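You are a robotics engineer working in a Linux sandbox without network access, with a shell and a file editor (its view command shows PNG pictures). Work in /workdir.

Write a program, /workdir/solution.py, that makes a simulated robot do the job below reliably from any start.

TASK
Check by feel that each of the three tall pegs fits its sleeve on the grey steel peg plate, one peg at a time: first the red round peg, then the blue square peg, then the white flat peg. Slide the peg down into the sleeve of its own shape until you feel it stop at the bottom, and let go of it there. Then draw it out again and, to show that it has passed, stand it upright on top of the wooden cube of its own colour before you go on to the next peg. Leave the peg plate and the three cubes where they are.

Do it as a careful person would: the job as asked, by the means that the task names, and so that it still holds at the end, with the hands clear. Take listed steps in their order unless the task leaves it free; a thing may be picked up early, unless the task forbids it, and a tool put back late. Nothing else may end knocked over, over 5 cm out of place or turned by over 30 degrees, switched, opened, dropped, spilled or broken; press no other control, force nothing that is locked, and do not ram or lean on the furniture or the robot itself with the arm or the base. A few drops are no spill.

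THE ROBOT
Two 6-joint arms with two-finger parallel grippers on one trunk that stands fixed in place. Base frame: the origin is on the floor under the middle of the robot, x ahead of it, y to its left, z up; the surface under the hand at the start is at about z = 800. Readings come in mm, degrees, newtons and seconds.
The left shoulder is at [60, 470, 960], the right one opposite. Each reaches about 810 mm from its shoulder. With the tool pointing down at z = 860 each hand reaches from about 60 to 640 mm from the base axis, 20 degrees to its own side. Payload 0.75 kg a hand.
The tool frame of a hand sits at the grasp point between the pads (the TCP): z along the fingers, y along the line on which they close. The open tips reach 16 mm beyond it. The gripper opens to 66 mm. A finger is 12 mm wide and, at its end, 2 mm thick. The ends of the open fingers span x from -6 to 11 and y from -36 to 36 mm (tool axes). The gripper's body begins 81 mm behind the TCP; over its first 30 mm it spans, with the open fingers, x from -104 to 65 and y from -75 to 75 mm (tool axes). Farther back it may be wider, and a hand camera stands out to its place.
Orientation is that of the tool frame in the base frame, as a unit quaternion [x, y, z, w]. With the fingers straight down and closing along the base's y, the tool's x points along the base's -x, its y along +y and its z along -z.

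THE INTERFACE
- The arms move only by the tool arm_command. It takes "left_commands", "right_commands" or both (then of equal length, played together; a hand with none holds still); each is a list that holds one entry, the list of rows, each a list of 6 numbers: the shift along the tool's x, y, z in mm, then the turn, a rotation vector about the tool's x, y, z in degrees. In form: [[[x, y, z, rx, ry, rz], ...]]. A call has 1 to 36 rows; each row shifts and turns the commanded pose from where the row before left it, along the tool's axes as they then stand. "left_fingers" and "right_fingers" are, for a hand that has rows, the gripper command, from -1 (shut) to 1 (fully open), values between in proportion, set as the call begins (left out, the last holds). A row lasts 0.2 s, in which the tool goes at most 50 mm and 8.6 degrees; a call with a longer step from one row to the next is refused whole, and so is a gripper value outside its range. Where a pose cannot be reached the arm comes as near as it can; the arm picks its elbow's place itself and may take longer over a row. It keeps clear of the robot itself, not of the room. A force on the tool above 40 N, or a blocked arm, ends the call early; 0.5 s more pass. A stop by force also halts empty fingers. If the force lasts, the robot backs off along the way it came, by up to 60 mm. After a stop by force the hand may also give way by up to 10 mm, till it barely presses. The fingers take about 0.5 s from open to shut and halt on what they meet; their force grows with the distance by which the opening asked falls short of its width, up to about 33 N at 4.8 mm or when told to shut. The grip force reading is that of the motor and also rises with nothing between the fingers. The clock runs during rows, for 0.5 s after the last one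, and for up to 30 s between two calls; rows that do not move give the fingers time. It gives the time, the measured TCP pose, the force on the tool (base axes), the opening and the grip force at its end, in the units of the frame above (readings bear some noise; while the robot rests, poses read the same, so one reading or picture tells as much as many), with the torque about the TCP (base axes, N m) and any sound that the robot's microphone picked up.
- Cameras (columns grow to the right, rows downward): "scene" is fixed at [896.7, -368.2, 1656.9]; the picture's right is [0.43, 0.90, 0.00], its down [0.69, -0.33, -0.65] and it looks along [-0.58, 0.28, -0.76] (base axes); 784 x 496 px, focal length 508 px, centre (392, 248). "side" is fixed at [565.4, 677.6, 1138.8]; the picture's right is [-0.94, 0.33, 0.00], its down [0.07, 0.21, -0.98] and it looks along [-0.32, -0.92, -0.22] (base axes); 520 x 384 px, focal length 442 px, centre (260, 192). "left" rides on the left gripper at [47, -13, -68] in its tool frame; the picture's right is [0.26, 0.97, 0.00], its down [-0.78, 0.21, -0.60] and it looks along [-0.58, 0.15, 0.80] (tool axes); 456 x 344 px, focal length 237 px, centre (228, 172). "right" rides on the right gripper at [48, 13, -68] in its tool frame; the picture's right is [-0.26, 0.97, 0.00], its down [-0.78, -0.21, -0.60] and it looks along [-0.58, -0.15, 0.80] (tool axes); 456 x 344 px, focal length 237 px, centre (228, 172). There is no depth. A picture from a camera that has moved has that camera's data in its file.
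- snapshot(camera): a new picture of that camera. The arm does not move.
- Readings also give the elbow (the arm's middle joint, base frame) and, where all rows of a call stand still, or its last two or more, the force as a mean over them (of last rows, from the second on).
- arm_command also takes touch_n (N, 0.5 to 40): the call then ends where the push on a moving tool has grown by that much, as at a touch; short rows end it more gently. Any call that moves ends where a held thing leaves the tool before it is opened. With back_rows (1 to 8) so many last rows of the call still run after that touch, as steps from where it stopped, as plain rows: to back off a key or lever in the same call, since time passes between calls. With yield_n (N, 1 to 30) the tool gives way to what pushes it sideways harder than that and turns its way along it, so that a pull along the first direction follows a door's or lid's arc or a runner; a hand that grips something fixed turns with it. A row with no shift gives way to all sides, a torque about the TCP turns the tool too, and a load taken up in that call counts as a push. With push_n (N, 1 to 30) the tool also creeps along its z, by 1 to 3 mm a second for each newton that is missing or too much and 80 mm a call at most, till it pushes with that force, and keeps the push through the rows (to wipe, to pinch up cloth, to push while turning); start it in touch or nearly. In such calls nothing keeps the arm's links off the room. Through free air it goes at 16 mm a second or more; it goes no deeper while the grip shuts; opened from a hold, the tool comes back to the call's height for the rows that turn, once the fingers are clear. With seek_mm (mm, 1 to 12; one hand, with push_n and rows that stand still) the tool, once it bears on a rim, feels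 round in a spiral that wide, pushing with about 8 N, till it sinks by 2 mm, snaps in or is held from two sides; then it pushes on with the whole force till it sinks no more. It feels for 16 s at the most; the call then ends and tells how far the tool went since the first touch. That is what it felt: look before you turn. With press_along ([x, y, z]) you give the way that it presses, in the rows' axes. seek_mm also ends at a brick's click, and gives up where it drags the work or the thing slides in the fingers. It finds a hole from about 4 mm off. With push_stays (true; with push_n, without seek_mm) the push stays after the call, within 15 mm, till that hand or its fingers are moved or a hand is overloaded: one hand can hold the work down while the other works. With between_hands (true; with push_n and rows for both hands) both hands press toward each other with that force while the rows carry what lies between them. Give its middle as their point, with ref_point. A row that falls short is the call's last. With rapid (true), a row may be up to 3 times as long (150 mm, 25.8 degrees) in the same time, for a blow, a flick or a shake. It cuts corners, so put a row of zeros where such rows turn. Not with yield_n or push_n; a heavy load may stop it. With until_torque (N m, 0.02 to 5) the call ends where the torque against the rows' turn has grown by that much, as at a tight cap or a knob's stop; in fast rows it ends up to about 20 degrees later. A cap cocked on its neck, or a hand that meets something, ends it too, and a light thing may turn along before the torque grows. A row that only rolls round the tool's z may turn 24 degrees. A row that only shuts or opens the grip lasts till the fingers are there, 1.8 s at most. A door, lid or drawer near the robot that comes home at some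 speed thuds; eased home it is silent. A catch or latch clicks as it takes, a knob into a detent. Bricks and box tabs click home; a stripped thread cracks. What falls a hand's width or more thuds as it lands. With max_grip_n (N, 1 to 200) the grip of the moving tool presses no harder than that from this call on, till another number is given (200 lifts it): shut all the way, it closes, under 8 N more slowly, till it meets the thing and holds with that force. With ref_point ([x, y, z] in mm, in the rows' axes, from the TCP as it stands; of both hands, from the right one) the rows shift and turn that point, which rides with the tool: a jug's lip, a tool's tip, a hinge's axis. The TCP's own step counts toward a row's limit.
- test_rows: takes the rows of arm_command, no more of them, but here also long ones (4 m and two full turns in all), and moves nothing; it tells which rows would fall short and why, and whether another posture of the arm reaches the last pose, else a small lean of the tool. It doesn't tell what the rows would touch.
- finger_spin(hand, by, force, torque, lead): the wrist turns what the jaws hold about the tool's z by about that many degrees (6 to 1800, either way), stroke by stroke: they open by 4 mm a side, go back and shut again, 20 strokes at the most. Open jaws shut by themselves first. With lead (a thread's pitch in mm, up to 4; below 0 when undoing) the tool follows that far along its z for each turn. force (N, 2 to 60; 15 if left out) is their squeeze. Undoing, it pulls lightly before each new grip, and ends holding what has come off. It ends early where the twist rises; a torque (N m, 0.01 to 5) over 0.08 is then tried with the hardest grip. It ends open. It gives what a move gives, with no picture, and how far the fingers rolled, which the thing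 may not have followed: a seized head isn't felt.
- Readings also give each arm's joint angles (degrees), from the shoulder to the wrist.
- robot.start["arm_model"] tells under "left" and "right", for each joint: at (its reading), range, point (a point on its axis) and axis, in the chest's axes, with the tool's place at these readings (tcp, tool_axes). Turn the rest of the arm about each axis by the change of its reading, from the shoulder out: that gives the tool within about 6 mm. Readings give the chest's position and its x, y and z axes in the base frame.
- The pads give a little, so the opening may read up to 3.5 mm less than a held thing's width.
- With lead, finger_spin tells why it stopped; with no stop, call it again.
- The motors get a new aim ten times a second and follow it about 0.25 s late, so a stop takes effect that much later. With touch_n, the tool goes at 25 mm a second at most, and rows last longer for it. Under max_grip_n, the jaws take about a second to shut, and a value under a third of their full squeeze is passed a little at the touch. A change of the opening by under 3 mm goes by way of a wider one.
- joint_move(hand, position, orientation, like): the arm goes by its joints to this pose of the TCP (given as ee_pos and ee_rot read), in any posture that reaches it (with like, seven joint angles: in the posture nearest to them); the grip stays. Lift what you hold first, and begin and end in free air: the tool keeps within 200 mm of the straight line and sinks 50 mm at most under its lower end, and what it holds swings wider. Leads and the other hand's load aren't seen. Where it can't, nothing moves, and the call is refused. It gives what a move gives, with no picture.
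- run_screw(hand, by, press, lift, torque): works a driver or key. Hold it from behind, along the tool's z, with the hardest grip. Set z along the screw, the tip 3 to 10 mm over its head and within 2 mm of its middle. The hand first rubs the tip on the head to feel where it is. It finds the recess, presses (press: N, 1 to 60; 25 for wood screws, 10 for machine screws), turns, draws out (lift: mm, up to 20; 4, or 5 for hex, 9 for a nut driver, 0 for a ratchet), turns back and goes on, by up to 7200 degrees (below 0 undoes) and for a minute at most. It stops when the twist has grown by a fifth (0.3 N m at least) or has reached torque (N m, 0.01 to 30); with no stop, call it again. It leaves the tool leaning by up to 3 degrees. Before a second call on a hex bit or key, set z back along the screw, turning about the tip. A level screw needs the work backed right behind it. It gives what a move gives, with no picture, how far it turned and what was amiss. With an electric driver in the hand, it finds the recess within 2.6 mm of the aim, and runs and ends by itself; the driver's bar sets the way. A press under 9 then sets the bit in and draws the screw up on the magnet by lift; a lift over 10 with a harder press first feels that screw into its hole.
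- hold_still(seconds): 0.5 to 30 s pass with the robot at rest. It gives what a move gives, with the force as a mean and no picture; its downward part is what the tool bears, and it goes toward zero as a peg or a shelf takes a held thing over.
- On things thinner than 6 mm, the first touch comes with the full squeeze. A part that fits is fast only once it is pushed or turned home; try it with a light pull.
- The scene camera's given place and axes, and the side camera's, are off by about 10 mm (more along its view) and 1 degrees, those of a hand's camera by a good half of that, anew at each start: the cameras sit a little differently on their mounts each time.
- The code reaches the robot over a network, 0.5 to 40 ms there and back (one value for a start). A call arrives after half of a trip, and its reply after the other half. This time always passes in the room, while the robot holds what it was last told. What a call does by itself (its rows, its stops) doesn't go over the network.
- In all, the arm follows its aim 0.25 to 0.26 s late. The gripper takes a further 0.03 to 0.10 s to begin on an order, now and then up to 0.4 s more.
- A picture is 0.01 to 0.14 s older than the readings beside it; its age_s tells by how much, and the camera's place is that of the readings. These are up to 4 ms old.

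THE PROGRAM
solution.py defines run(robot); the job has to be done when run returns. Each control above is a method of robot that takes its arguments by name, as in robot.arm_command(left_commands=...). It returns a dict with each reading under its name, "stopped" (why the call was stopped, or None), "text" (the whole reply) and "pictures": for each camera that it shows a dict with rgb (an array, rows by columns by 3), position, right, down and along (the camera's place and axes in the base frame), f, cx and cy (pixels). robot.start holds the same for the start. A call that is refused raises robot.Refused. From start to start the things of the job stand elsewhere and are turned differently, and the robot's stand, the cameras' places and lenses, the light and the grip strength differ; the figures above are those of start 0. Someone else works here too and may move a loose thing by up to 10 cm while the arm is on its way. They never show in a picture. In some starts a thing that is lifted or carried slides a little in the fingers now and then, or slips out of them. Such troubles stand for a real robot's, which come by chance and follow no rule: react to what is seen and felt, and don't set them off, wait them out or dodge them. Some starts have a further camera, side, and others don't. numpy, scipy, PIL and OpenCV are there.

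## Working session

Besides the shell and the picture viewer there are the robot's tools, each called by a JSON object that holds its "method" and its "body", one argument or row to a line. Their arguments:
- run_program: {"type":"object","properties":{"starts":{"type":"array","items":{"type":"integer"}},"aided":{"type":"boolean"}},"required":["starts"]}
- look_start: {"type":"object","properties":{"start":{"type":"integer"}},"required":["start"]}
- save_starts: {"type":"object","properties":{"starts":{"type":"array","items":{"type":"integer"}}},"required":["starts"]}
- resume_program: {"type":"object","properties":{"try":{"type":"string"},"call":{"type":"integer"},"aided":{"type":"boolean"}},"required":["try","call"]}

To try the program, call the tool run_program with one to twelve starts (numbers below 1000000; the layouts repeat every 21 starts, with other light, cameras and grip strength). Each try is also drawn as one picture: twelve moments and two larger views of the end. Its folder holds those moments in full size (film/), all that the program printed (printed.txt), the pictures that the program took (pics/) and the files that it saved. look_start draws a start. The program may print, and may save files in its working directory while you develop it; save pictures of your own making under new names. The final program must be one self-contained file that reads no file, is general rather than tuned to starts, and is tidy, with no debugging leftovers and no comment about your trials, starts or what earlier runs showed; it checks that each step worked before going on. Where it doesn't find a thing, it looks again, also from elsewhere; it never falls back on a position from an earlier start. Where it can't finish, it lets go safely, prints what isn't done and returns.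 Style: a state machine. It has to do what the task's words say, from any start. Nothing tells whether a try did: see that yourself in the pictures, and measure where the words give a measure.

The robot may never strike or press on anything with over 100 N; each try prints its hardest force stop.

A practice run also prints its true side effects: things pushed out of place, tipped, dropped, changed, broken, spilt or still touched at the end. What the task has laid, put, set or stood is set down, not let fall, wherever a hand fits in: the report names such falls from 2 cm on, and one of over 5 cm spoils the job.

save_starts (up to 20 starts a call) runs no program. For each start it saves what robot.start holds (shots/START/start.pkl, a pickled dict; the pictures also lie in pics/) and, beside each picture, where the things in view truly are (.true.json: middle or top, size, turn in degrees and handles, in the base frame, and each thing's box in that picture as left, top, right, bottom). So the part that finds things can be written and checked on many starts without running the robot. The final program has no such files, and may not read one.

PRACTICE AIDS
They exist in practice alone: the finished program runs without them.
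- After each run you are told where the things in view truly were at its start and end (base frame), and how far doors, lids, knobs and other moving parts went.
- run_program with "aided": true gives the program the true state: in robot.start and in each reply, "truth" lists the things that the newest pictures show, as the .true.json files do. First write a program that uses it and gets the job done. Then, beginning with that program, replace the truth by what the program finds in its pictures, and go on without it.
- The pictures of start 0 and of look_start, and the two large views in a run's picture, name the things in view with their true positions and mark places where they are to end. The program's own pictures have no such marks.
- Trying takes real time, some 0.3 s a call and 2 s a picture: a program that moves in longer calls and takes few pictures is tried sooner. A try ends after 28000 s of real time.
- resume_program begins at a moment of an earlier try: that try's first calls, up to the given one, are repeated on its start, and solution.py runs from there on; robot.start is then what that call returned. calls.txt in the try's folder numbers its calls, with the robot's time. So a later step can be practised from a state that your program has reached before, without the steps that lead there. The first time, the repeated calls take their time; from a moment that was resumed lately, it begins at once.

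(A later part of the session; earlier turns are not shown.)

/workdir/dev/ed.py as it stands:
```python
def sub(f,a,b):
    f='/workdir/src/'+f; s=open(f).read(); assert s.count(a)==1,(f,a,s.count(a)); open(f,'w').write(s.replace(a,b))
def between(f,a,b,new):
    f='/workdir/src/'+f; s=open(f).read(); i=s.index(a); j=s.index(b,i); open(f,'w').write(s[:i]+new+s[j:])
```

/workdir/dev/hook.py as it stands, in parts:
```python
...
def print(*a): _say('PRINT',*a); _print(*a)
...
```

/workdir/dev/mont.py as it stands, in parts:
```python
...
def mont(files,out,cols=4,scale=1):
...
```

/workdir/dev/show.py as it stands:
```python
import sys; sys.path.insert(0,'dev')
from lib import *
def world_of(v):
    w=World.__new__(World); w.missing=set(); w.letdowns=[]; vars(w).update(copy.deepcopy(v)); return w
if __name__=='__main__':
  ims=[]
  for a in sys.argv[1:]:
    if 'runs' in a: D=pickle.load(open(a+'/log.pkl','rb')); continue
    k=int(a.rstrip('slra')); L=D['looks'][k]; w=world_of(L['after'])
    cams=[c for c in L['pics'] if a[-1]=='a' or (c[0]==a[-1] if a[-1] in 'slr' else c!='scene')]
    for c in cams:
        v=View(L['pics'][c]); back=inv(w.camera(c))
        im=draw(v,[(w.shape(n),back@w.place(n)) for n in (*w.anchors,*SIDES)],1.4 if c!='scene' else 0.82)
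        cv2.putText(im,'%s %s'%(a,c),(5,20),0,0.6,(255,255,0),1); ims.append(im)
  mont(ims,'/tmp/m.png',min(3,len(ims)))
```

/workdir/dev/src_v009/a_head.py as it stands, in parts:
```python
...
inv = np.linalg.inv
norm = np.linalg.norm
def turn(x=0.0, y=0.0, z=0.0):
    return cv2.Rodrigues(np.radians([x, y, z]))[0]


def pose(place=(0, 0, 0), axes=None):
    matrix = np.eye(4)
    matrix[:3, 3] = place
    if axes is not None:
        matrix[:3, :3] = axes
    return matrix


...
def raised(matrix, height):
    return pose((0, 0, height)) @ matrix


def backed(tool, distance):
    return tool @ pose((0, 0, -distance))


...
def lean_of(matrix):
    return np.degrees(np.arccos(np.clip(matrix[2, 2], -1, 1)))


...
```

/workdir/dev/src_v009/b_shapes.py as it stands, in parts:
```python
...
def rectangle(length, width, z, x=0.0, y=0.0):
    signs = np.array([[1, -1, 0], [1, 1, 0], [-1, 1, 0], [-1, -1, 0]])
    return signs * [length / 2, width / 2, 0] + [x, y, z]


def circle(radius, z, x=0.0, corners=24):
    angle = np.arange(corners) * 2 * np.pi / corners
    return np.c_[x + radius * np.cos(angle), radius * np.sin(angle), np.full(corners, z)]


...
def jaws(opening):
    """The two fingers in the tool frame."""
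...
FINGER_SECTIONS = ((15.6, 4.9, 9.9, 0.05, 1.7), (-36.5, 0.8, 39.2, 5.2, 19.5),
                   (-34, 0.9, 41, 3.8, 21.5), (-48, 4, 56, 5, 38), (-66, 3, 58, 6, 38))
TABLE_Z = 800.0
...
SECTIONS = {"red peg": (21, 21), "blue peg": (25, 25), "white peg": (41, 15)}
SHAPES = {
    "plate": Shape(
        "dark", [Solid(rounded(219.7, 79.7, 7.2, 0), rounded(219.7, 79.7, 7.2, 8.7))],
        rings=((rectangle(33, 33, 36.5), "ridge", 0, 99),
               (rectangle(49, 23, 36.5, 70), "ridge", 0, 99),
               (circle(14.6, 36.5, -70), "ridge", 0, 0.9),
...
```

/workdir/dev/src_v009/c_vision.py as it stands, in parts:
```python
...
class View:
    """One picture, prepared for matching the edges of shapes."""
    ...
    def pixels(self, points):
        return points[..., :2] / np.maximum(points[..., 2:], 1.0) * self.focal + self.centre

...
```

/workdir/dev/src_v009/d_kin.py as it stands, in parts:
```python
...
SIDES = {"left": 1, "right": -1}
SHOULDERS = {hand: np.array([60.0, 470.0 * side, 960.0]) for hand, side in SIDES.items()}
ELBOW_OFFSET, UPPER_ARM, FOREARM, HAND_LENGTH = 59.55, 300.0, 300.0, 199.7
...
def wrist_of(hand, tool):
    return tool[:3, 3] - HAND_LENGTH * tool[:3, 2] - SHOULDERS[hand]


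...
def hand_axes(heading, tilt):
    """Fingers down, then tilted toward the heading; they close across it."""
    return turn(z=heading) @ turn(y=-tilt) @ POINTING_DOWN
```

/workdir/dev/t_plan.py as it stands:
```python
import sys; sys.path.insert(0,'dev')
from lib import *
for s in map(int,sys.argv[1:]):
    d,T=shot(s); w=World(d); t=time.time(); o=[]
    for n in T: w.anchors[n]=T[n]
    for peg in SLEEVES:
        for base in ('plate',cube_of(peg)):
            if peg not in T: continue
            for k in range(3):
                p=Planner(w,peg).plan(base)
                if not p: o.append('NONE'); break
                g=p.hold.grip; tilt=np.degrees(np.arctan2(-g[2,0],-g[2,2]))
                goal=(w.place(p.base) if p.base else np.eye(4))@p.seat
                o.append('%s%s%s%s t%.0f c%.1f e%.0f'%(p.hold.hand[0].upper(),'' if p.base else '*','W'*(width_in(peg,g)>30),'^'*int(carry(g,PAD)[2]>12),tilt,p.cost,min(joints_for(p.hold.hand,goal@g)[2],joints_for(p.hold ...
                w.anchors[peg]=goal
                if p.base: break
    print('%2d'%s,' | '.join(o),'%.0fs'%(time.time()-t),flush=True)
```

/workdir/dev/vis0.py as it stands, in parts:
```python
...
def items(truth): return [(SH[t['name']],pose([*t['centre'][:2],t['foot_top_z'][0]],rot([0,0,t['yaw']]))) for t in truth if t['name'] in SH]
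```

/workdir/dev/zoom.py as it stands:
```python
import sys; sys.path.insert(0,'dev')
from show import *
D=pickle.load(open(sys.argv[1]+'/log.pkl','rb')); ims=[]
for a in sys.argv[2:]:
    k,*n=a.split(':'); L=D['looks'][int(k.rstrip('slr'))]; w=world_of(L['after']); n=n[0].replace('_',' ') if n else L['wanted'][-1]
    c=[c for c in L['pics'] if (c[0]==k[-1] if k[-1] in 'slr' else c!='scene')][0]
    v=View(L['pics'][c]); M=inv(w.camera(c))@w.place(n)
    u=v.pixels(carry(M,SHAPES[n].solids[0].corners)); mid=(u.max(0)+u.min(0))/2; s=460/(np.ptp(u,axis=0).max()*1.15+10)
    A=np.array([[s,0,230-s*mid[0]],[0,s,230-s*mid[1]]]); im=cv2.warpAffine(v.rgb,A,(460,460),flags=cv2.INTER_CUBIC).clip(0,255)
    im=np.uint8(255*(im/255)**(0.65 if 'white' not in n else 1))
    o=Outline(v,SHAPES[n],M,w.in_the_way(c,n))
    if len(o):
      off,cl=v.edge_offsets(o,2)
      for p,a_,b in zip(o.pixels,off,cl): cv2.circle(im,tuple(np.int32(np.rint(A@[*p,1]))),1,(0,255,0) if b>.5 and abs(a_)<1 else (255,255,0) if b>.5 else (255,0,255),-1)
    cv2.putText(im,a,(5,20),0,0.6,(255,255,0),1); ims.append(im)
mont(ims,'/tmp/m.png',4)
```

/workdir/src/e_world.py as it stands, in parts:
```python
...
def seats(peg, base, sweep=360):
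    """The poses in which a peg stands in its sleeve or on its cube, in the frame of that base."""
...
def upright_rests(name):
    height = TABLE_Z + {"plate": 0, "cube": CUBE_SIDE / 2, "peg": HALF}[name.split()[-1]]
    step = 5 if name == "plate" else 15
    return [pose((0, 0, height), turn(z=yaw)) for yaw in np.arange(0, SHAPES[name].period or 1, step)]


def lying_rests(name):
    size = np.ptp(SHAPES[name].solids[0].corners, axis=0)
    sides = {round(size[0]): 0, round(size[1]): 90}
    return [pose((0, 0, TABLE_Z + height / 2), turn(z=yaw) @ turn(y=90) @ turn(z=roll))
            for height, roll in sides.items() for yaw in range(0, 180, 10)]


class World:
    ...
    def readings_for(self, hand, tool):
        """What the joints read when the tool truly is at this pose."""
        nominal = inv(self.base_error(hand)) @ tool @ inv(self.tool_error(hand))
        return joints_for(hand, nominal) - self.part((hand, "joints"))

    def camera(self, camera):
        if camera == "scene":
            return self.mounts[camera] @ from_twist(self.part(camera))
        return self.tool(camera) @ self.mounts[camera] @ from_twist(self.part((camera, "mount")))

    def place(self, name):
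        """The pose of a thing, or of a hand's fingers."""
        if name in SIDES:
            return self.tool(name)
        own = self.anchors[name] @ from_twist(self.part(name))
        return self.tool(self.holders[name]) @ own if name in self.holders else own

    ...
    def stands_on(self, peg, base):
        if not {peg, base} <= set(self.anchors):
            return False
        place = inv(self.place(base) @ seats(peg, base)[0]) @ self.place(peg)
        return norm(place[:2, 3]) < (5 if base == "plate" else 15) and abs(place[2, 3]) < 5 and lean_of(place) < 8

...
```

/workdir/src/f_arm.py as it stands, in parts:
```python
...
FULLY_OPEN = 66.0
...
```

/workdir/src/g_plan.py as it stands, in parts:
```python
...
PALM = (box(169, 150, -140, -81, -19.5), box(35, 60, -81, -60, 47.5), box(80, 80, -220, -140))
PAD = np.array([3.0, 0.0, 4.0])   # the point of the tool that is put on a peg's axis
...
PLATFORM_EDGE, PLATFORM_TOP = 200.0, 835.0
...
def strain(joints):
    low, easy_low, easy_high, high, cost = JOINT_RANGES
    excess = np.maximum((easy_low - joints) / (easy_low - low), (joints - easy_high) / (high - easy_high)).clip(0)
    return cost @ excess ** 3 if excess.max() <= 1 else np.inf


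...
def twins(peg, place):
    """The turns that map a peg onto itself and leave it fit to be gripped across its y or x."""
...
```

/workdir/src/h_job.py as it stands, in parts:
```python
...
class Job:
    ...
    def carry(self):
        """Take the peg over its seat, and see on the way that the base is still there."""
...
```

View /workdir/runs/011_start37/film.png

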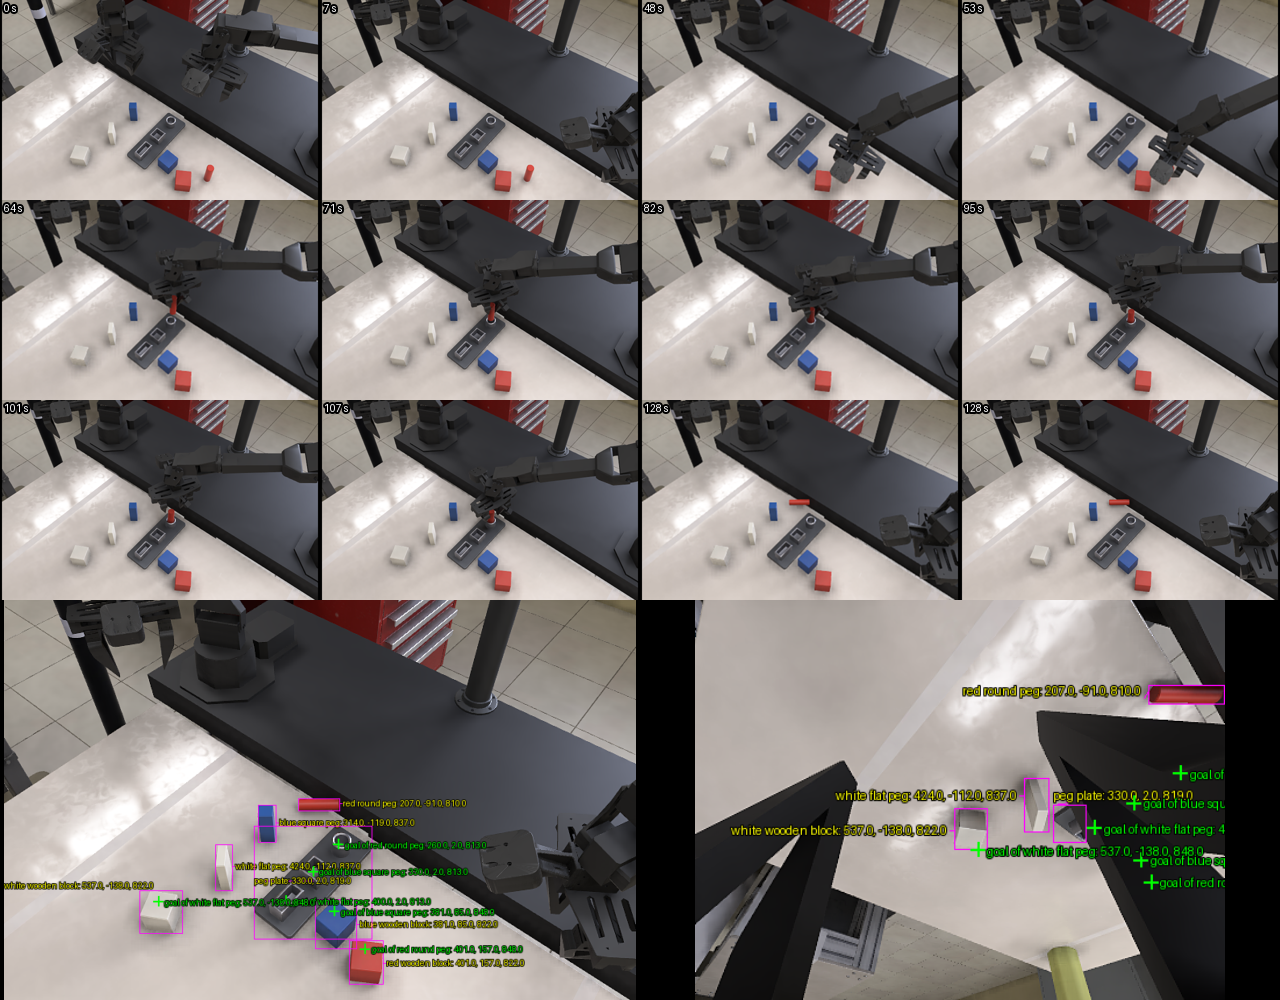

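```bash
cd /workdir && export OMP_NUM_THREADS=1; awk '/DROP ..white/{f=1} /white peg went/{f=0} f' runs/011_start36/trace.txt | grep "look\|PRINT\|plan" | cut -c1-210 | head -30; echo; awk '/DROP ..blue/{f=1} /blue peg stands/{f=0} f' runs/011_start33/trace.txt | grep "look\|PRINT\|plan\|GRASP" | cut -c1-170 | head -22
```

```text
PRINT DROP ('white peg', 'plate') [ 441. -143.  867.]
PRINT lift: injected
   plan right tilt 8 w 15 base None cost 3.1 seat [300.   15.9 837.5]
   look#39 2s  white peg [-0.1  0.6 -3.7] ['0.12/0.64', '-0.13/0.64', '0.34/0.64']
   plan right tilt 10 w 15 base None cost 3.1 seat [300.   15.9 837.5]
   look#40 2s  white peg [-0.6  0.9 -6.2] ['0.56/0.80', '0.56/0.80', '0.59/0.80']
   look#41 2s  white peg [ 0.9  1.5 -7.9] ['0.54/0.81', '0.54/0.81', '0.54/0.81']
PRINT The white peg stopped -6 mm above its seat.
   plan right tilt 11 w 15 base None cost 3.1 seat [300.   16.3 837.5]
   look#42 2s  white peg [ 0.3  1.3 -6.2] ['0.58/0.84', '0.59/0.84', '0.59/0.84']
   look#43 1s  white peg [ 0.7  2.1 -7.5] ['0.50/0.82', '0.49/0.82', '0.48/0.82']
PRINT The white peg stopped -6 mm above its seat.
   plan right tilt 12 w 15 base None cost 3.1 seat [300.   16.7 837.5]
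   look#44 1s  white peg [-0.3  1.6 -3.8] ['0.49/0.86', '0.50/0.86', '0.58/0.86']
   look#45 2s  white peg [-0.3  1.  -3.7] ['0.53/0.83', '0.51/0.83', '0.51/0.83']
   look#46 1s  white peg [-2.   0.3 -0.3] ['0.72/1.07']
   plan left tilt 7 w 15 base plate cost 0.0 seat [401.7 116.6 850.5]
   look#47 1s  white peg [-2.2  0.3 -0.2] ['0.72/0.98']
   look#48 1s  white peg [-2.1  0.3 -0.3] ['0.72/0.90']
   look#49 1s  plate [-1.4  0.9 -0.6] ['0.41/0.43'] | white peg [-1.9  0.5 -0.9] ['0.71/0.78']
   plan left tilt 7 w 15 base plate cost 0.0 seat [401.7 116.9 850.5]
   look#50 1s  plate [-1.2  0.8 -0.7] ['0.68/0.72'] | white peg [-0.3  0.6  0.1] ['0.67/0.68']
   look#51 1s  plate [-1.5  1.2 -0.6] ['0.28/0.30'] | white peg [-1.   0.1 -0.6] ['0.65/0.68']
   look#52 1s  plate [-1.7  0.8 -0.6] ['0.25/0.28'] | white peg [-1.   0.5 -0.4] ['0.65/0.68']
   look#53 1s  white peg [-0.6  0.3 -0.9] ['0.51/0.65']

PRINT DROP ('blue peg', 'blue cube') [386.  52. 931.]
PRINT carry: injected
   look#33 4s MISSED ['blue peg'] missing {'blue peg'} 
   look#34 3s  plate [-2.3  3.3 -0.3] ['0.06/0.13', '0.06/0.13', '0.07/0.13'] | blue peg [ 22.  -53.9 -37.9] ['-0.08/0.21', '-0.12/0.32', '-0.09/0.24']
   plan left tilt 23 w 25 base blue cube cost 0.3 seat [435.  139.3 882.2]
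   look#35 3s MISSED ['blue peg'] missing {'blue peg'} blue cube [-2.8  3.  -0.3] ['0.03/0.08', '0.08/0.08', '0.08/0.08'] | blue peg [104.5  10.2  18. ] ['-0.25/0.68', '-
   look#36 2s MISSED ['blue peg'] missing {'blue peg'} blue peg [104.6  10.1  18. ] ['-0.27/0.74', '-0.27/0.74', '-0.27/0.74']
== GRASP call 198 cpu 112 [('blue peg', 'blue cube')]
PRINT grasp: the blue peg is not in the fingers
   look#37 3s MISSED ['blue peg'] missing {'blue peg'} blue cube [ 0.   4.3 -0.2] ['0.38/0.42']
   look#38 3s MISSED ['blue peg'] missing {'blue peg'} blue cube [ 0.   4.2 -0.2] ['0.40/0.45']
   look#39 3s MISSED ['blue peg'] missing {'blue peg'} 
   look#40 2s MISSED ['blue peg'] missing {'blue peg'} 
   look#41 3s MISSED ['blue peg'] missing {'blue peg'} 
   look#42 3s  blue peg [130.8 170.   62.6] ['-0.15/0.40', '-0.15/0.41', '-0.10/0.29']
   plan left tilt 7 w 25 base blue cube cost 0.0 seat [434.3 139.8 882.2]
   look#43 1s  blue peg [110.6 180.1  62.4] ['-0.26/0.70', '-0.26/0.70', '0.46/0.70']
   plan left tilt 7 w 25 base blue cube cost 0.0 seat [434.5 139.7 882.2]
   look#44 3s  blue peg [105.  149.1  62.5] ['-0.26/0.70', '-0.26/0.70', '0.25/0.70']
   plan left tilt 7 w 25 base blue cube cost 0.0 seat [434.6 139.4 882.2]
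   look#45 3s MISSED ['blue peg'] missing {'blue peg'} blue peg [105.  149.1  62.5] ['-0.26/0.70', '-0.26/0.70', '-0.26/0.70']
   look#46 3s MISSED ['blue peg'] missing {'blue peg'} blue peg [105.  149.1  62.5] ['-0.28/0.78', '-0.28/0.78', '-0.28/0.78']
```

```bash
cd /workdir && export OMP_NUM_THREADS=1; python3 dev/show.py runs/011_start33 34a 35 36 42a 43 44; python3 - <<'EOF'
import sys; sys.path.insert(0,'dev')
from show import *
D=pickle.load(open('runs/011_start33/log.pkl','rb'))
for k in range(32,54):
    L=D['looks'][k]; w=world_of(L['after']); t=L['truth'].get('blue peg')
    print(k,w.place('blue peg')[:3,3] if 'blue peg' in w.anchors else None, t and (t['centre'],t.get('tilt')), w.holders, w.openings)
EOF
```

```text
32 [384.04  47.2  890.42] ([383.0, 50.0, 890.0], 0) {'blue peg': 'left'} {'left': 24.1, 'right': 52.8}
33 None ([385.0, 55.0, 875.0], 0) {} {'left': 52.5, 'right': 52.8}
34 [409.96  -6.06 837.5 ] ([385.0, 55.0, 875.0], 0) {} {'left': 52.5, 'right': 52.8}
35 [410.03  -6.05 837.5 ] ([303.0, -10.0, 819.0], 99) {} {'left': 52.5, 'right': 52.8}
36 [410.09  -6.05 837.5 ] ([303.0, -10.0, 819.0], 99) {} {'left': 52.5, 'right': 52.8}
37 None ([303.0, -10.0, 819.0], 99) {} {'left': 52.8, 'right': 52.8}
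38 None ([303.0, -10.0, 819.0], 99) {} {'left': 52.8, 'right': 52.8}
39 None ([303.0, -10.0, 819.0], 99) {} {'left': 52.8, 'right': 52.8}
40 None ([303.0, -10.0, 819.0], 99) {} {'left': 52.8, 'right': 52.8}
41 None ([303.0, -10.0, 819.0], 99) {} {'left': 52.8, 'right': 52.8}
42 [436.59 153.84 882.14] ([303.0, -10.0, 819.0], 99) {} {'left': 52.8, 'right': 52.8}
43 [416.48 163.89 881.92] ([303.0, -10.0, 819.0], 99) {} {'left': 52.8, 'right': 52.8}
44 [410.98 132.84 882.05] ([303.0, -10.0, 819.0], 99) {} {'left': 52.8, 'right': 52.8}
45 [410.99 132.82 882.05] ([303.0, -10.0, 819.0], 99) {} {'left': 52.8, 'right': 52.8}
46 [410.97 132.79 882.06] ([303.0, -10.0, 819.0], 99) {} {'left': 52.8, 'right': 52.8}
47 None ([303.0, -10.0, 819.0], 99) {} {'left': 52.5, 'right': 52.8}
48 None ([303.0, -10.0, 819.0], 99) {} {'left': 52.5, 'right': 52.8}
49 None ([303.0, -10.0, 819.0], 99) {} {'left': 52.5, 'right': 52.8}
50 None ([303.0, -10.0, 819.0], 99) {} {'left': 52.5, 'right': 52.8}
51 None ([303.0, -10.0, 819.0], 99) {} {'left': 52.5, 'right': 52.8}
52 [437.6  152.04 882.13] ([303.0, -10.0, 819.0], 99) {} {'left': 52.5, 'right': 52.8}
53 [417.01 163.51 881.85] ([303.0, -10.0, 819.0], 99) {} {'left': 52.5, 'right': 52.8}
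```

View /tmp/m.png

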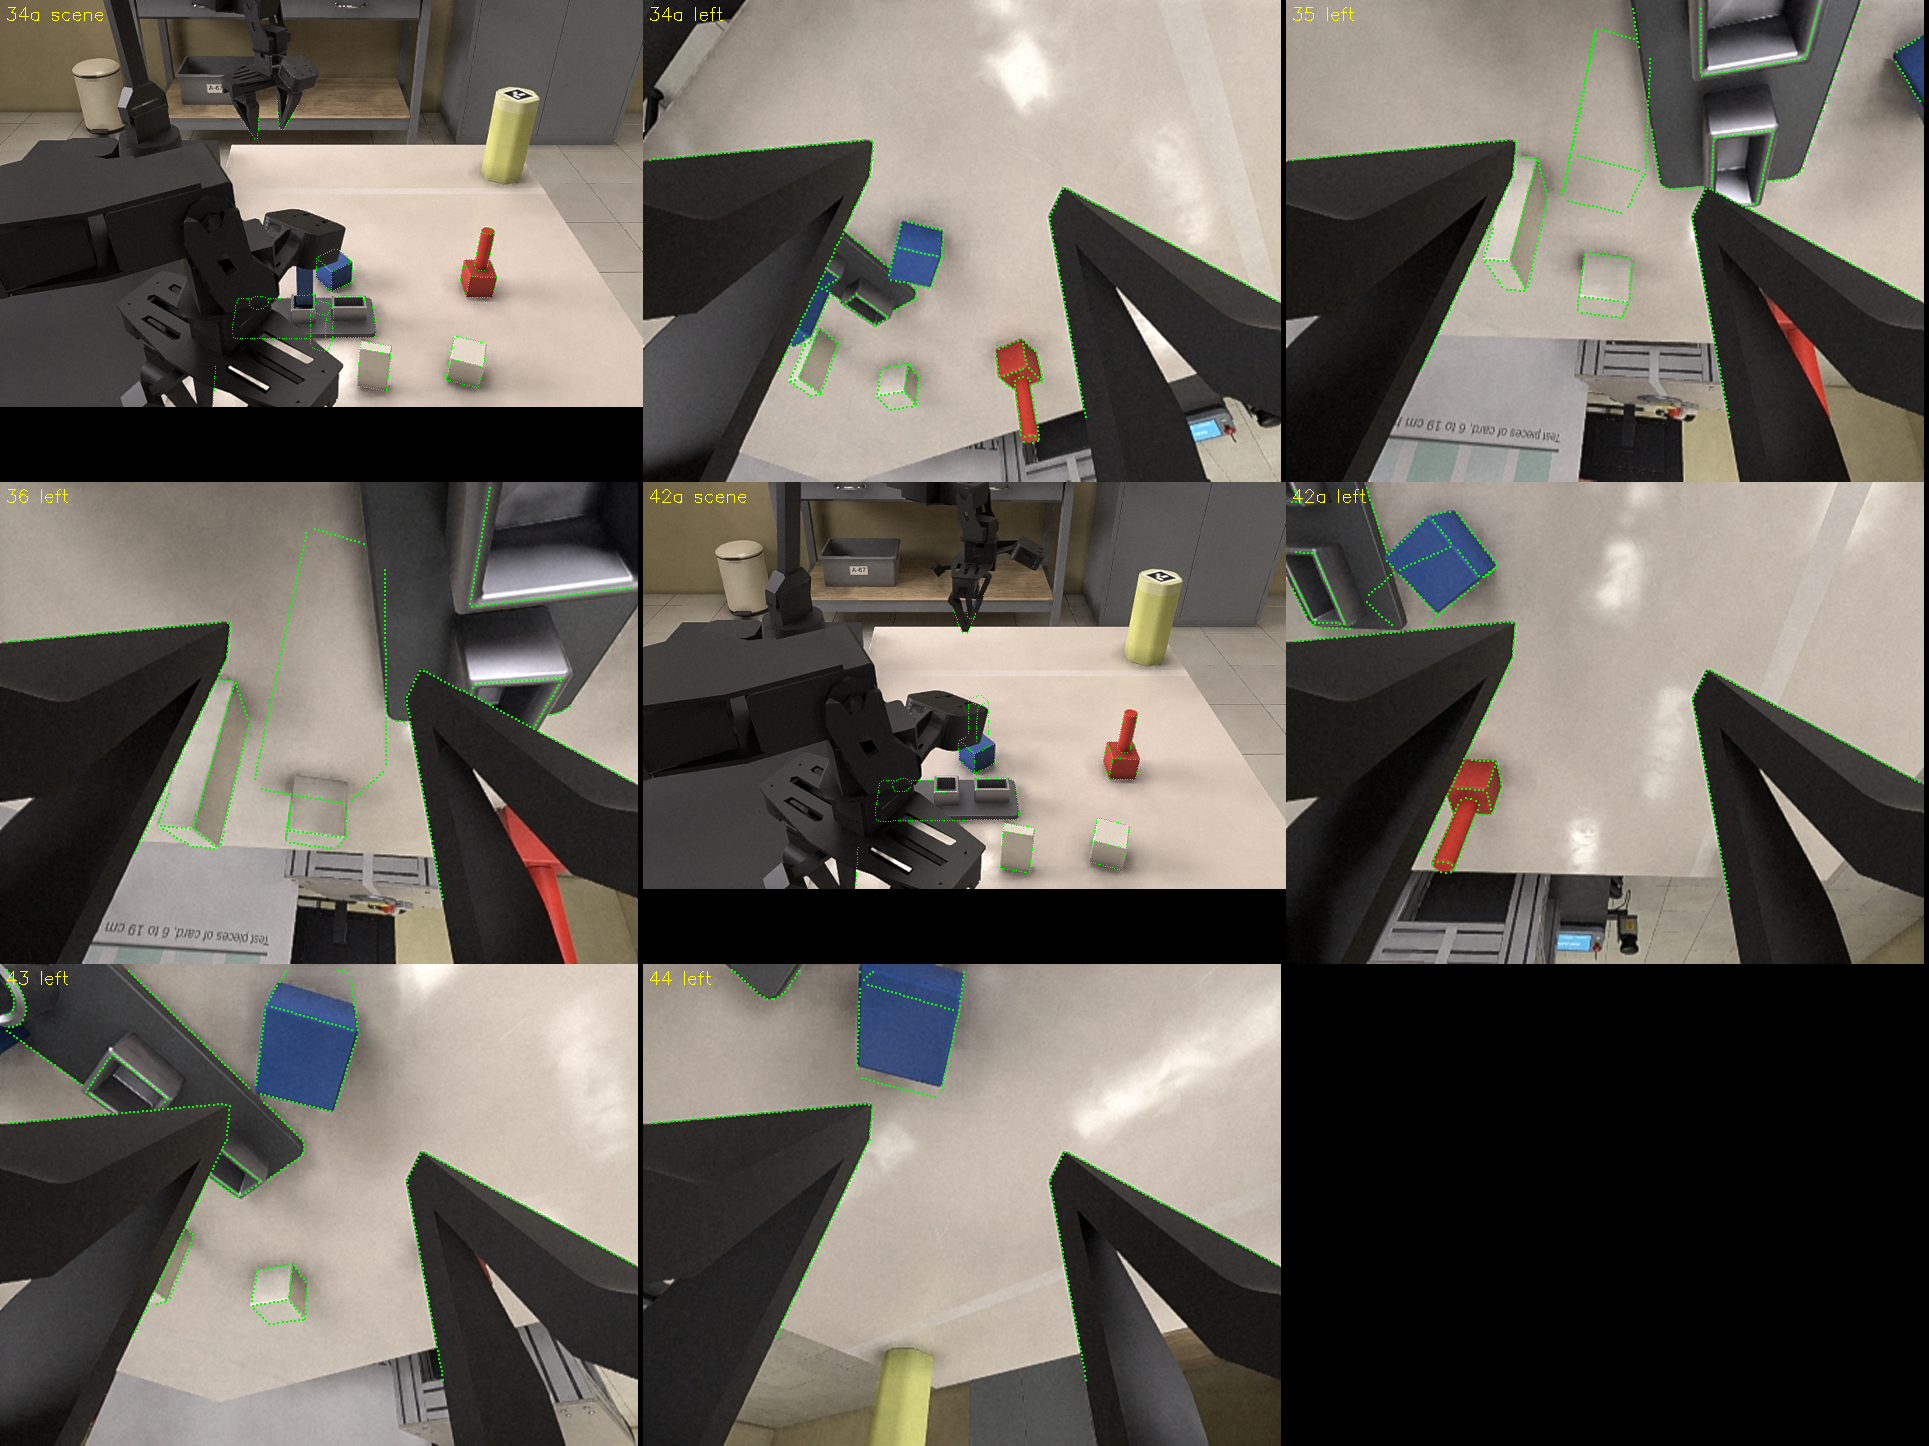

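```bash
cd /workdir && export OMP_NUM_THREADS=1; python3 dev/zoom.py runs/011_start36 37 38 39 40 41 42 44 45; grep -B14 "DROP ('white" runs/011_start36/trace.txt | cut -c1-170 | tail -15
```

```text
   look#36 1s  blue peg [-0.1 -0.  -0. ] ['0.60/0.67']
PRINT The blue peg stands on the blue cube.
== PLAN call 209 cpu 91 [('white peg', 'plate')]
     210 l to [ 339.9  340.3 1069.9] err [0.4 2.7 1.7] [ 0.53 -0.7   0.38 -0.06 -0.55  0.25] F [12.0, -7.1, 3.9] w 53.0
   plan right tilt 7 w 15 base None cost 3.1 seat [300.   15.7 837.5]
== APPROACH call 210 cpu 98 [('white peg', 'plate')]
     212 r to [ 436.9 -139.2  909.5] err [ 0.1 -0.   0.6] [-0.07 -0.16  0.16  0.14 -0.2  -0.31] F [-12.6, -12.9, -1.6] w 43.0
   look#37 1s  white peg [-2.6 -1.2  0.1] ['0.83/0.92']
     215 r to [ 442.2 -143.4  858. ] err [-0.1  2.4  1.5] [ 0.13 -0.01 -0.31  0.19  0.03  0.13] F [1.4, 2.5, 5.8] w 43.0
   look#38 1s  white peg [-2.5 -1.2  0.1] ['0.61/0.78']
     218 r to [ 443.4 -143.7  850. ] err [-0.7  0.8 -0.5] [ 0.05 -0.07  0.22  0.17 -0.32 -0.1 ] F [-5.9, -5.1, 2.5] w 43.0
== GRASP call 218 cpu 99 [('white peg', 'plate')]
== LIFT call 219 cpu 99 [('white peg', 'plate')]
     220 r to [ 443.1 -143.3  880.7] err [-0.6 -0.5 -2.6] [ 0.02  0.16  0.25 -0.06 -0.2   0.09] F [0.4, -1.2, -8.6] w 14.0
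PRINT DROP ('white peg', 'plate') [ 441. -143.  867.]
```

View /tmp/m.png

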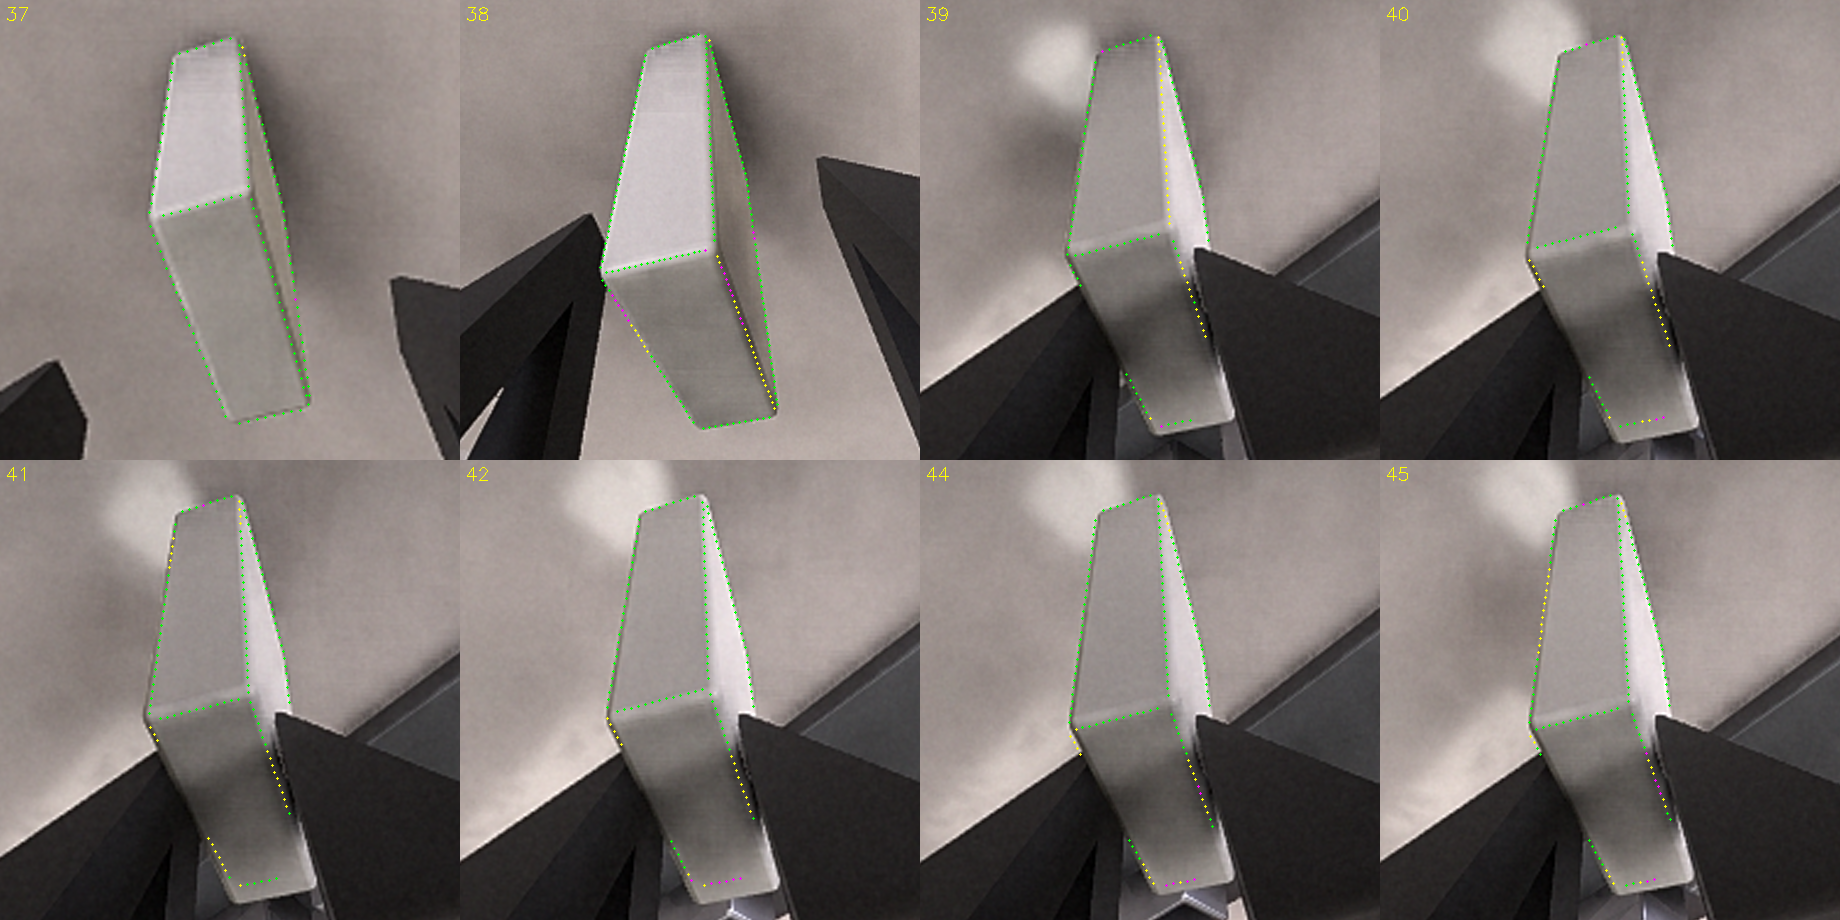

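```bash
cd /workdir && export OMP_NUM_THREADS=1; cat > dev/plat.py <<'EOF'
import sys; sys.path.insert(0,'dev')
from show import *
ims=[]
for r in sys.argv[1:]:
    D=pickle.load(open(r+'/log.pkl','rb')); L=D['looks'][-1]; w=world_of(L['after']); v=View(L['pics']['scene']); B=inv(w.camera('scene'))
    y0=w.place('plate')[1,3]-100
    mid=v.pixels(carry(B,[180,y0,810])); s=3.5
    A=np.array([[s,0,240-s*mid[0]],[0,s,180-s*mid[1]]]); im=np.uint8(255*(cv2.warpAffine(v.rgb,A,(480,360),flags=cv2.INTER_CUBIC).clip(0,255)/255)**0.7)
    for x,z,c in ((200,800,(255,0,0)),(175,800,(255,255,0)),(150,800,(0,255,0))):
        for p in v.pixels(carry(B,[[x,y,z] for y in np.arange(y0-200,y0+200,8)])): cv2.circle(im,tuple(np.int32(np.rint(A@[*p,1]))),1,c,-1)
    cv2.putText(im,r[5:]+' %s'%w.camera('scene')[:3,3].round(),(5,20),0,0.5,(0,255,255),1); ims.append(im)
mont(ims,'/tmp/m.png',4)
EOF
python3 dev/plat.py runs/010_start{21,22,23,24,27,28,32} runs/011_start33
```

```text
(no output)
```

View /tmp/m.png

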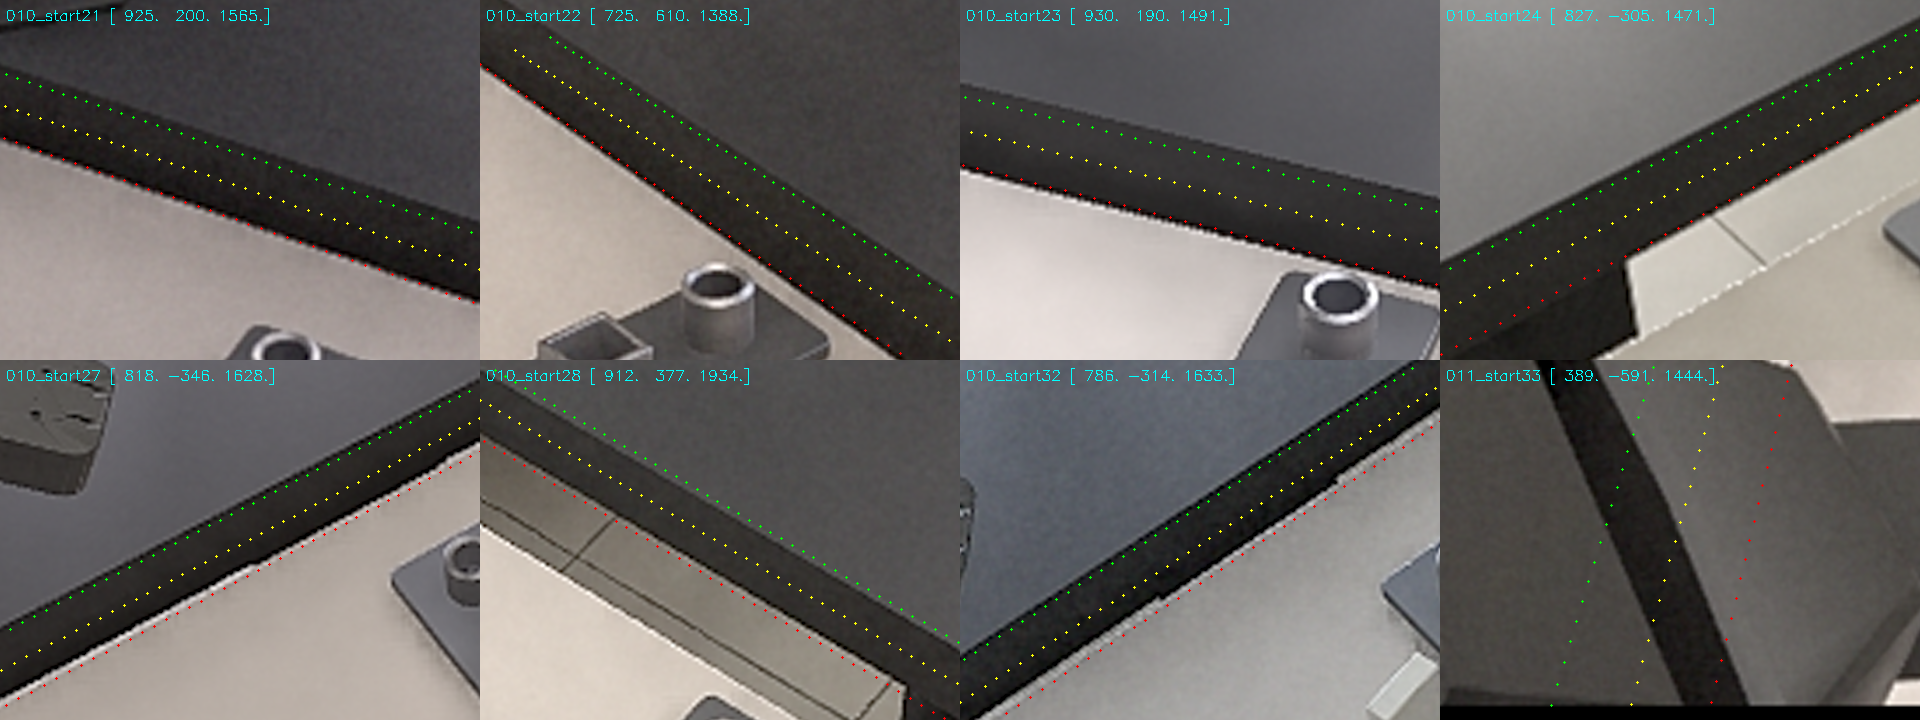

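```bash
cd /workdir && export OMP_NUM_THREADS=1; for x in 25:32 26:17 27:33 28:21; do grep -B3 "look#${x#*:} " runs/010_start${x%:*}/trace.txt | grep "^==" | tail -1; done; python3 - <<'EOF'
import pickle,glob,numpy as np
S=set()
for r in glob.glob('runs/01[01]*/log.pkl'):
    d=pickle.load(open(r,'rb'))['log'][0][2]
    S.add((tuple(np.round(d['chest position'])+0.0),tuple(np.round(d['chest axes'][0],2)+0.0),str(np.round(d['arm_model']['left']['joints'][0]['point']) if 'joints' in d['arm_model']['left'] else list(d['arm_model']['left']))))
print(S)
EOF
```

```text
== CARRY call 173 cpu 84 [('white peg', 'plate')]
== LIFT call 91 cpu 61 [('blue peg', 'plate')]
== ALIGN call 179 cpu 83 [('white peg', 'plate')]
== CARRY call 115 cpu 71 [('blue peg', 'plate')]
{((np.float64(0.0), np.float64(0.0), np.float64(960.0)), (np.float64(1.0), np.float64(0.0), np.float64(0.0)), "['at', 'range', 'point', 'axis', 'slides', 'tcp', 'tool_axes']")}
```

```bash
cd /workdir && export OMP_NUM_THREADS=1; cat > /tmp/e3.py <<'EOF'
from ed import *
between('g_plan.py','GRIP_HEIGHTS =','def strain','''PLATFORM_EDGE, PLATFORM_TOP = 200.0, 835.0   # the robot's own stand
STAND_OFF = 60.0

# The choices in taking a peg, each with its cost.
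GRIP_HEIGHTS = {8: 0.0, 19: 1.2, -4: 3.0, 28: 3.0}   # above the peg's middle
GRIP_SIDES = {0: 0.0, 90: 1.5}                       # the flat peg held by its edges hides much from the camera
SKEWS = {0: 0.0, -22: 3.0, 22: 3.0}                  # by which the closing fingers turn a loose peg
MARGINS = {28: 0.0, 11: 2.5}                         # of the opening over the peg's width
RELAY_COST = 3.0

# twin: a pose in the peg's frame; grip: the tool's pose in the twin's frame; span: what the fingers must pass
Hold = collections.namedtuple("Hold", "cost hand twin grip span")
# seat: the peg's pose on the base, or on the table if that is None
Plan = collections.namedtuple("Plan", "cost hold base seat", defaults=(np.inf, None, None, None))


def cheapest(*options):
    return min(options, key=lambda option: option[0])


''')
between('g_plan.py','def crowding','def twins','''@functools.cache
def hand_points(opening):
    return np.vstack([solid.skin for solid in (*jaws(opening).solids, *jaws(opening).screens, *PALM)])


def width_in(peg, grip):
    return SECTIONS[peg][int(abs(grip[1, 1]) > 0.7)]


def crowding(world, peg, tool, span):
    """The cost of the lack of room for an open hand that comes to this pose, and the best opening for it."""
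    edge = min(PLATFORM_EDGE, carry(world.place(peg), SHAPES[peg].solids[0].corners)[:, 0].min() - 5)
    best = np.inf, min(span + min(MARGINS), FULLY_OPEN)
    for margin, cost in MARGINS.items():
        opening = min(span + margin, FULLY_OPEN)
        points = hand_points(opening)
        for part, ample in ((points[:, 2] <= -20, 20), (points[:, 2] > -20, 6)):
            if cost < best[0]:
                cloud = np.vstack([carry(backed(tool, distance), points[part]) for distance in (0, 30, 60)])
                room = min(world.room(cloud, [peg]), (cloud[:, ::2] - (edge, PLATFORM_TOP)).max(1).min(),
                           cloud[:, 2].min() - TABLE_Z if ample > 6 else np.inf)
                cost += 8 * max(0.0, 1 - room / ample) ** 2 if room > ample / 6 else np.inf
        best = cheapest(best, (cost, opening))
    return best


''')
between('g_plan.py','    def effort','def moving_points','''    def effort(self, hand, tool, span):
        """The cost of taking or leaving the peg with the tool at this pose: strain on the arm and lack of room."""
        key = hand, span, (tool.round(2) + 0.0).tobytes()
        if key not in self.efforts:
            cost = 0.0 if norm(wrist_of(hand, tool)) < UPPER_ARM + FOREARM else np.inf
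            for stop in (tool, raised(tool, 45), backed(tool, STAND_OFF)):
                cost += strain(self.world.readings_for(hand, stop)) / 3 if cost < np.inf else 0
            self.efforts[key] = cost + (crowding(self.world, self.peg, tool, span)[0] if cost < np.inf else 0)
        return self.efforts[key]

    def holds(self, place, limit, tilt_step=7.5):
        """The ways to take the peg where it rests, by choices that cost less than the limit."""
        lying, period = lean_of(place) > 30, SHAPES[self.peg].period
        loose = (lying or period) and not self.world.stands_on(self.peg, "plate")
        turns = [(skew, pose(axes=turn(*skew * place[2, :3])) @ twin)
                 for skew in (SKEWS if loose else (0,)) for twin in twins(self.peg, place)]
        found = []
        for hand, side, height, tilt in itertools.product(
                SIDES, GRIP_SIDES if period == 180 else (0,), GRIP_HEIGHTS, np.arange(-60, 91, tilt_step)):
            grip = pose((0, 0, height), hand_axes(side, tilt)) @ pose(-PAD)
            options = []
            for skew, twin in turns:
                tool, cost = place @ twin @ grip, GRIP_HEIGHTS[height] + SKEWS[skew]
                if cost < limit and tool[2, 2] < -0.45 and abs(tool[2, 1]) < 0.72:
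                    span = width_in(self.peg, grip) + abs(skew) / 2
                    tips = rectangle(10, span + max(MARGINS), FINGER_SECTIONS[0][0], FINGER_SECTIONS[0][1])
                    lack = max(0.0, TABLE_Z + 3 - carry(tool, tips)[:, 2].min()) / -tool[2, 2]
                    cost += GRIP_SIDES[side] + self.effort(hand, backed(tool, lack), span) if lack < 16 else np.inf
                    options.append(Hold(cost, hand, twin, backed(grip, lack), span))
            found += [cheapest(*options)] if options else []
        return sorted((hold for hold in found if hold.cost < np.inf), key=lambda hold: hold.cost)

    def direct(self, holds, base, options):
        """The best plan that takes the peg to one of these seats in one go."""
        frame = self.world.place(base) if base else np.eye(4)
        best = Plan()
        for hold in holds:
            tilt = np.degrees(np.arctan2(-hold.grip[2, 0], -hold.grip[2, 2]))
            cost = hold.cost + ((tilt - 5) / (20 if base == "plate" else 35)) ** 2
            for seat in options if cost < best.cost else ():
                effort = self.effort(hold.hand, frame @ seat @ hold.grip, width_in(self.peg, hold.grip))
                best = cheapest(best, Plan(cost + effort, hold, base, seat))
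        return best

    @functools.cached_property
    def free_spots(self):
        """Places on the table around the plate with room for the peg and the fingers, best for both hands first."""
        middle = self.world.place("plate")[:3, 3]
        grid = [np.array([max(300, middle[0] - 80) + x, middle[1] + y, 0])
                for x in range(0, 251, 50) for y in range(-300, 301, 50)]
        spots = []
        for spot in sorted(grid, key=lambda spot: max(norm(spot - shoulder) for shoulder in SHOULDERS.values())):
            apart = len(spots) < 4 or min(norm(spot - other) for other in spots) > 90
            if apart and self.world.room([spot + (0, 0, TABLE_Z + 8)], [self.peg]) > 55:
                spots.append(spot)
        return spots

    def relay(self, holds, rests, onward):
        """The best plan that sets the peg down on the table; `onward` tells the cost of going on from a place."""
        best = Plan()
        for index, spot in enumerate(self.free_spots):
            for place in (pose(spot) @ rest for rest in rests if index < 5 or best.cost > index + 5):
                plan = self.direct(holds, None, [place @ twin for twin in twins(self.peg, place)])
                if plan.cost + RELAY_COST < best.cost:
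                    best = cheapest(best, plan._replace(cost=plan.cost + RELAY_COST + onward(place)))
        return best

    def plan(self, base):
        """A plan toward the base, or just onto the table if that is None. None if there is no way."""
        peg, standing = self.peg, upright_rests(self.peg)

        def to_base(place):
            return self.direct(self.holds(place, 2, 15), base, seats(peg, base)).cost if base else 0.0

        def to_foot(place):
            options = [pose(place[:3, 3] * (1, 1, 0)) @ rest @ twin for rest in standing for twin in twins(peg, rest)]
            return RELAY_COST + self.direct(self.holds(place, 2)[:8], None, options).cost if base else 0.0

        place, hand, best = self.world.place(peg), self.world.holders.get(peg), Plan()
        for limit in (2, 5, 7) if hand is None else (0,):
            if best.cost > limit + 1:
                grip = hand and inv(place) @ self.world.tool(hand)
                holds = [Hold(0.0, hand, np.eye(4), grip, width_in(peg, grip))] if hand else self.holds(place, limit)
                best = cheapest(best, self.direct(holds, base, seats(peg, base) if base else ()))
                if holds and best.cost > RELAY_COST + 2:
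                    best = cheapest(best, self.relay(holds, standing[::2], to_base))
        if holds and best.cost > 20:
            best = cheapest(best, self.relay(holds[:8], lying_rests(peg)[::3], to_foot))
        return best if best.cost < np.inf else None


''')
EOF
PYTHONPATH=dev python3 /tmp/e3.py; sed -i "s/'^'\*int(carry(g,PAD)\[2\]>12)/'^'*int(carry(g,PAD)[2]>12)+'S'*int(p.hold.span>width_in(peg,g))/" dev/t_plan.py
(python3 dev/t_plan.py 0 1 2 3 5 7 9 > /tmp/a.txt & python3 dev/t_plan.py 10 11 12 13 15 17 19 > /tmp/b.txt; wait); cat /tmp/a.txt /tmp/b.txt
```

```text
 0 R t7 c0.0 e74 | L t53 c3.1 e56 | R t7 c0.0 e96 | R t45 c3.2 e51 | R t7 c0.0 e81 | R t38 c1.4 e59 8s
 1 L t7 c0.0 e82 | L t7 c0.0 e82 | R t15 c0.3 e71 | L t45 c1.7 e62 | R t30 c2.1 e60 | R t38 c1.1 e65 7s
 2 L t7 c0.1 e69 | L t7 c0.1 e69 | R t7 c0.0 e79 | R t45 c3.0 e53 | R t15 c0.4 e67 | R t38 c1.1 e64 8s
 3 L t7 c0.0 e106 | L t7 c0.0 e99 | L t15 c0.3 e74 | L t38 c1.3 e60 | R*WS t38 c9.4 e56 | L t7 c0.0 e80 | L t38 c1.1 e67 13s
 5 L t7 c0.0 e95 | L t30 c0.8 e63 | R t23 c1.0 e65 | L t7 c0.0 e87 | RW t30 c4.2 e57 | RW t38 c2.5 e65 8s
 7 L t15 c0.3 e71 | L t45 c3.0 e53 | R t7 c0.1 e70 | R t45 c2.3 e59 | R t23 c1.0 e64 | R t23 c0.5 e64 8s
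 9 L t7 c0.0 e116 | L t7 c0.0 e113 | L t7 c0.0 e101 | L t15 c0.1 e71 | LW t23 c3.0 e58 | L^ t38 c6.5 e53 16s
10 L t7 c0.0 e105 | L t15 c0.1 e79 | R t30 c2.4 e57 | L t15 c0.1 e73 | R* t23 c3.4 e71 | L t7 c0.1 e71 | L t30 c0.5 e72 14s
11 L t7 c0.0 e71 | L t30 c0.8 e63 | R t15 c0.6 e63 | L t53 c3.4 e54 | R t30 c3.9 e53 | R t38 c1.3 e60 7s
12 L t7 c0.0 e84 | L t45 c3.2 e52 | L t23 c0.8 e70 | L t7 c0.0 e73 | RW t38 c5.2 e55 | RW t53 c3.9 e59 14s
13 L t23 c0.9 e66 | L t38 c1.3 e61 | R t7 c0.0 e94 | R t45 c2.0 e59 | RW t7 c1.5 e82 | R t7 c0.0 e81 7s
15 L t7 c0.0 e107 | L t7 c0.0 e89 | L t30 c2.3 e57 | L t15 c0.1 e72 | R* t7 c3.1 e71 | L t7 c0.0 e77 | RW t53 c3.9 e62 14s
17 L t7 c0.0 e106 | L t15 c0.1 e78 | L^ t23 c2.0 e68 | L t15 c0.1 e72 | R* t7 c3.1 e72 | L t7 c0.0 e76 | L t23 c0.3 e70 14s
19 L t7 c0.0 e89 | L t30 c0.7 e64 | L t23 c0.8 e69 | L t53 c2.9 e55 | R* t15 c3.6 e75 | L t15 c0.6 e63 | L t45 c1.9 e61 12s
```

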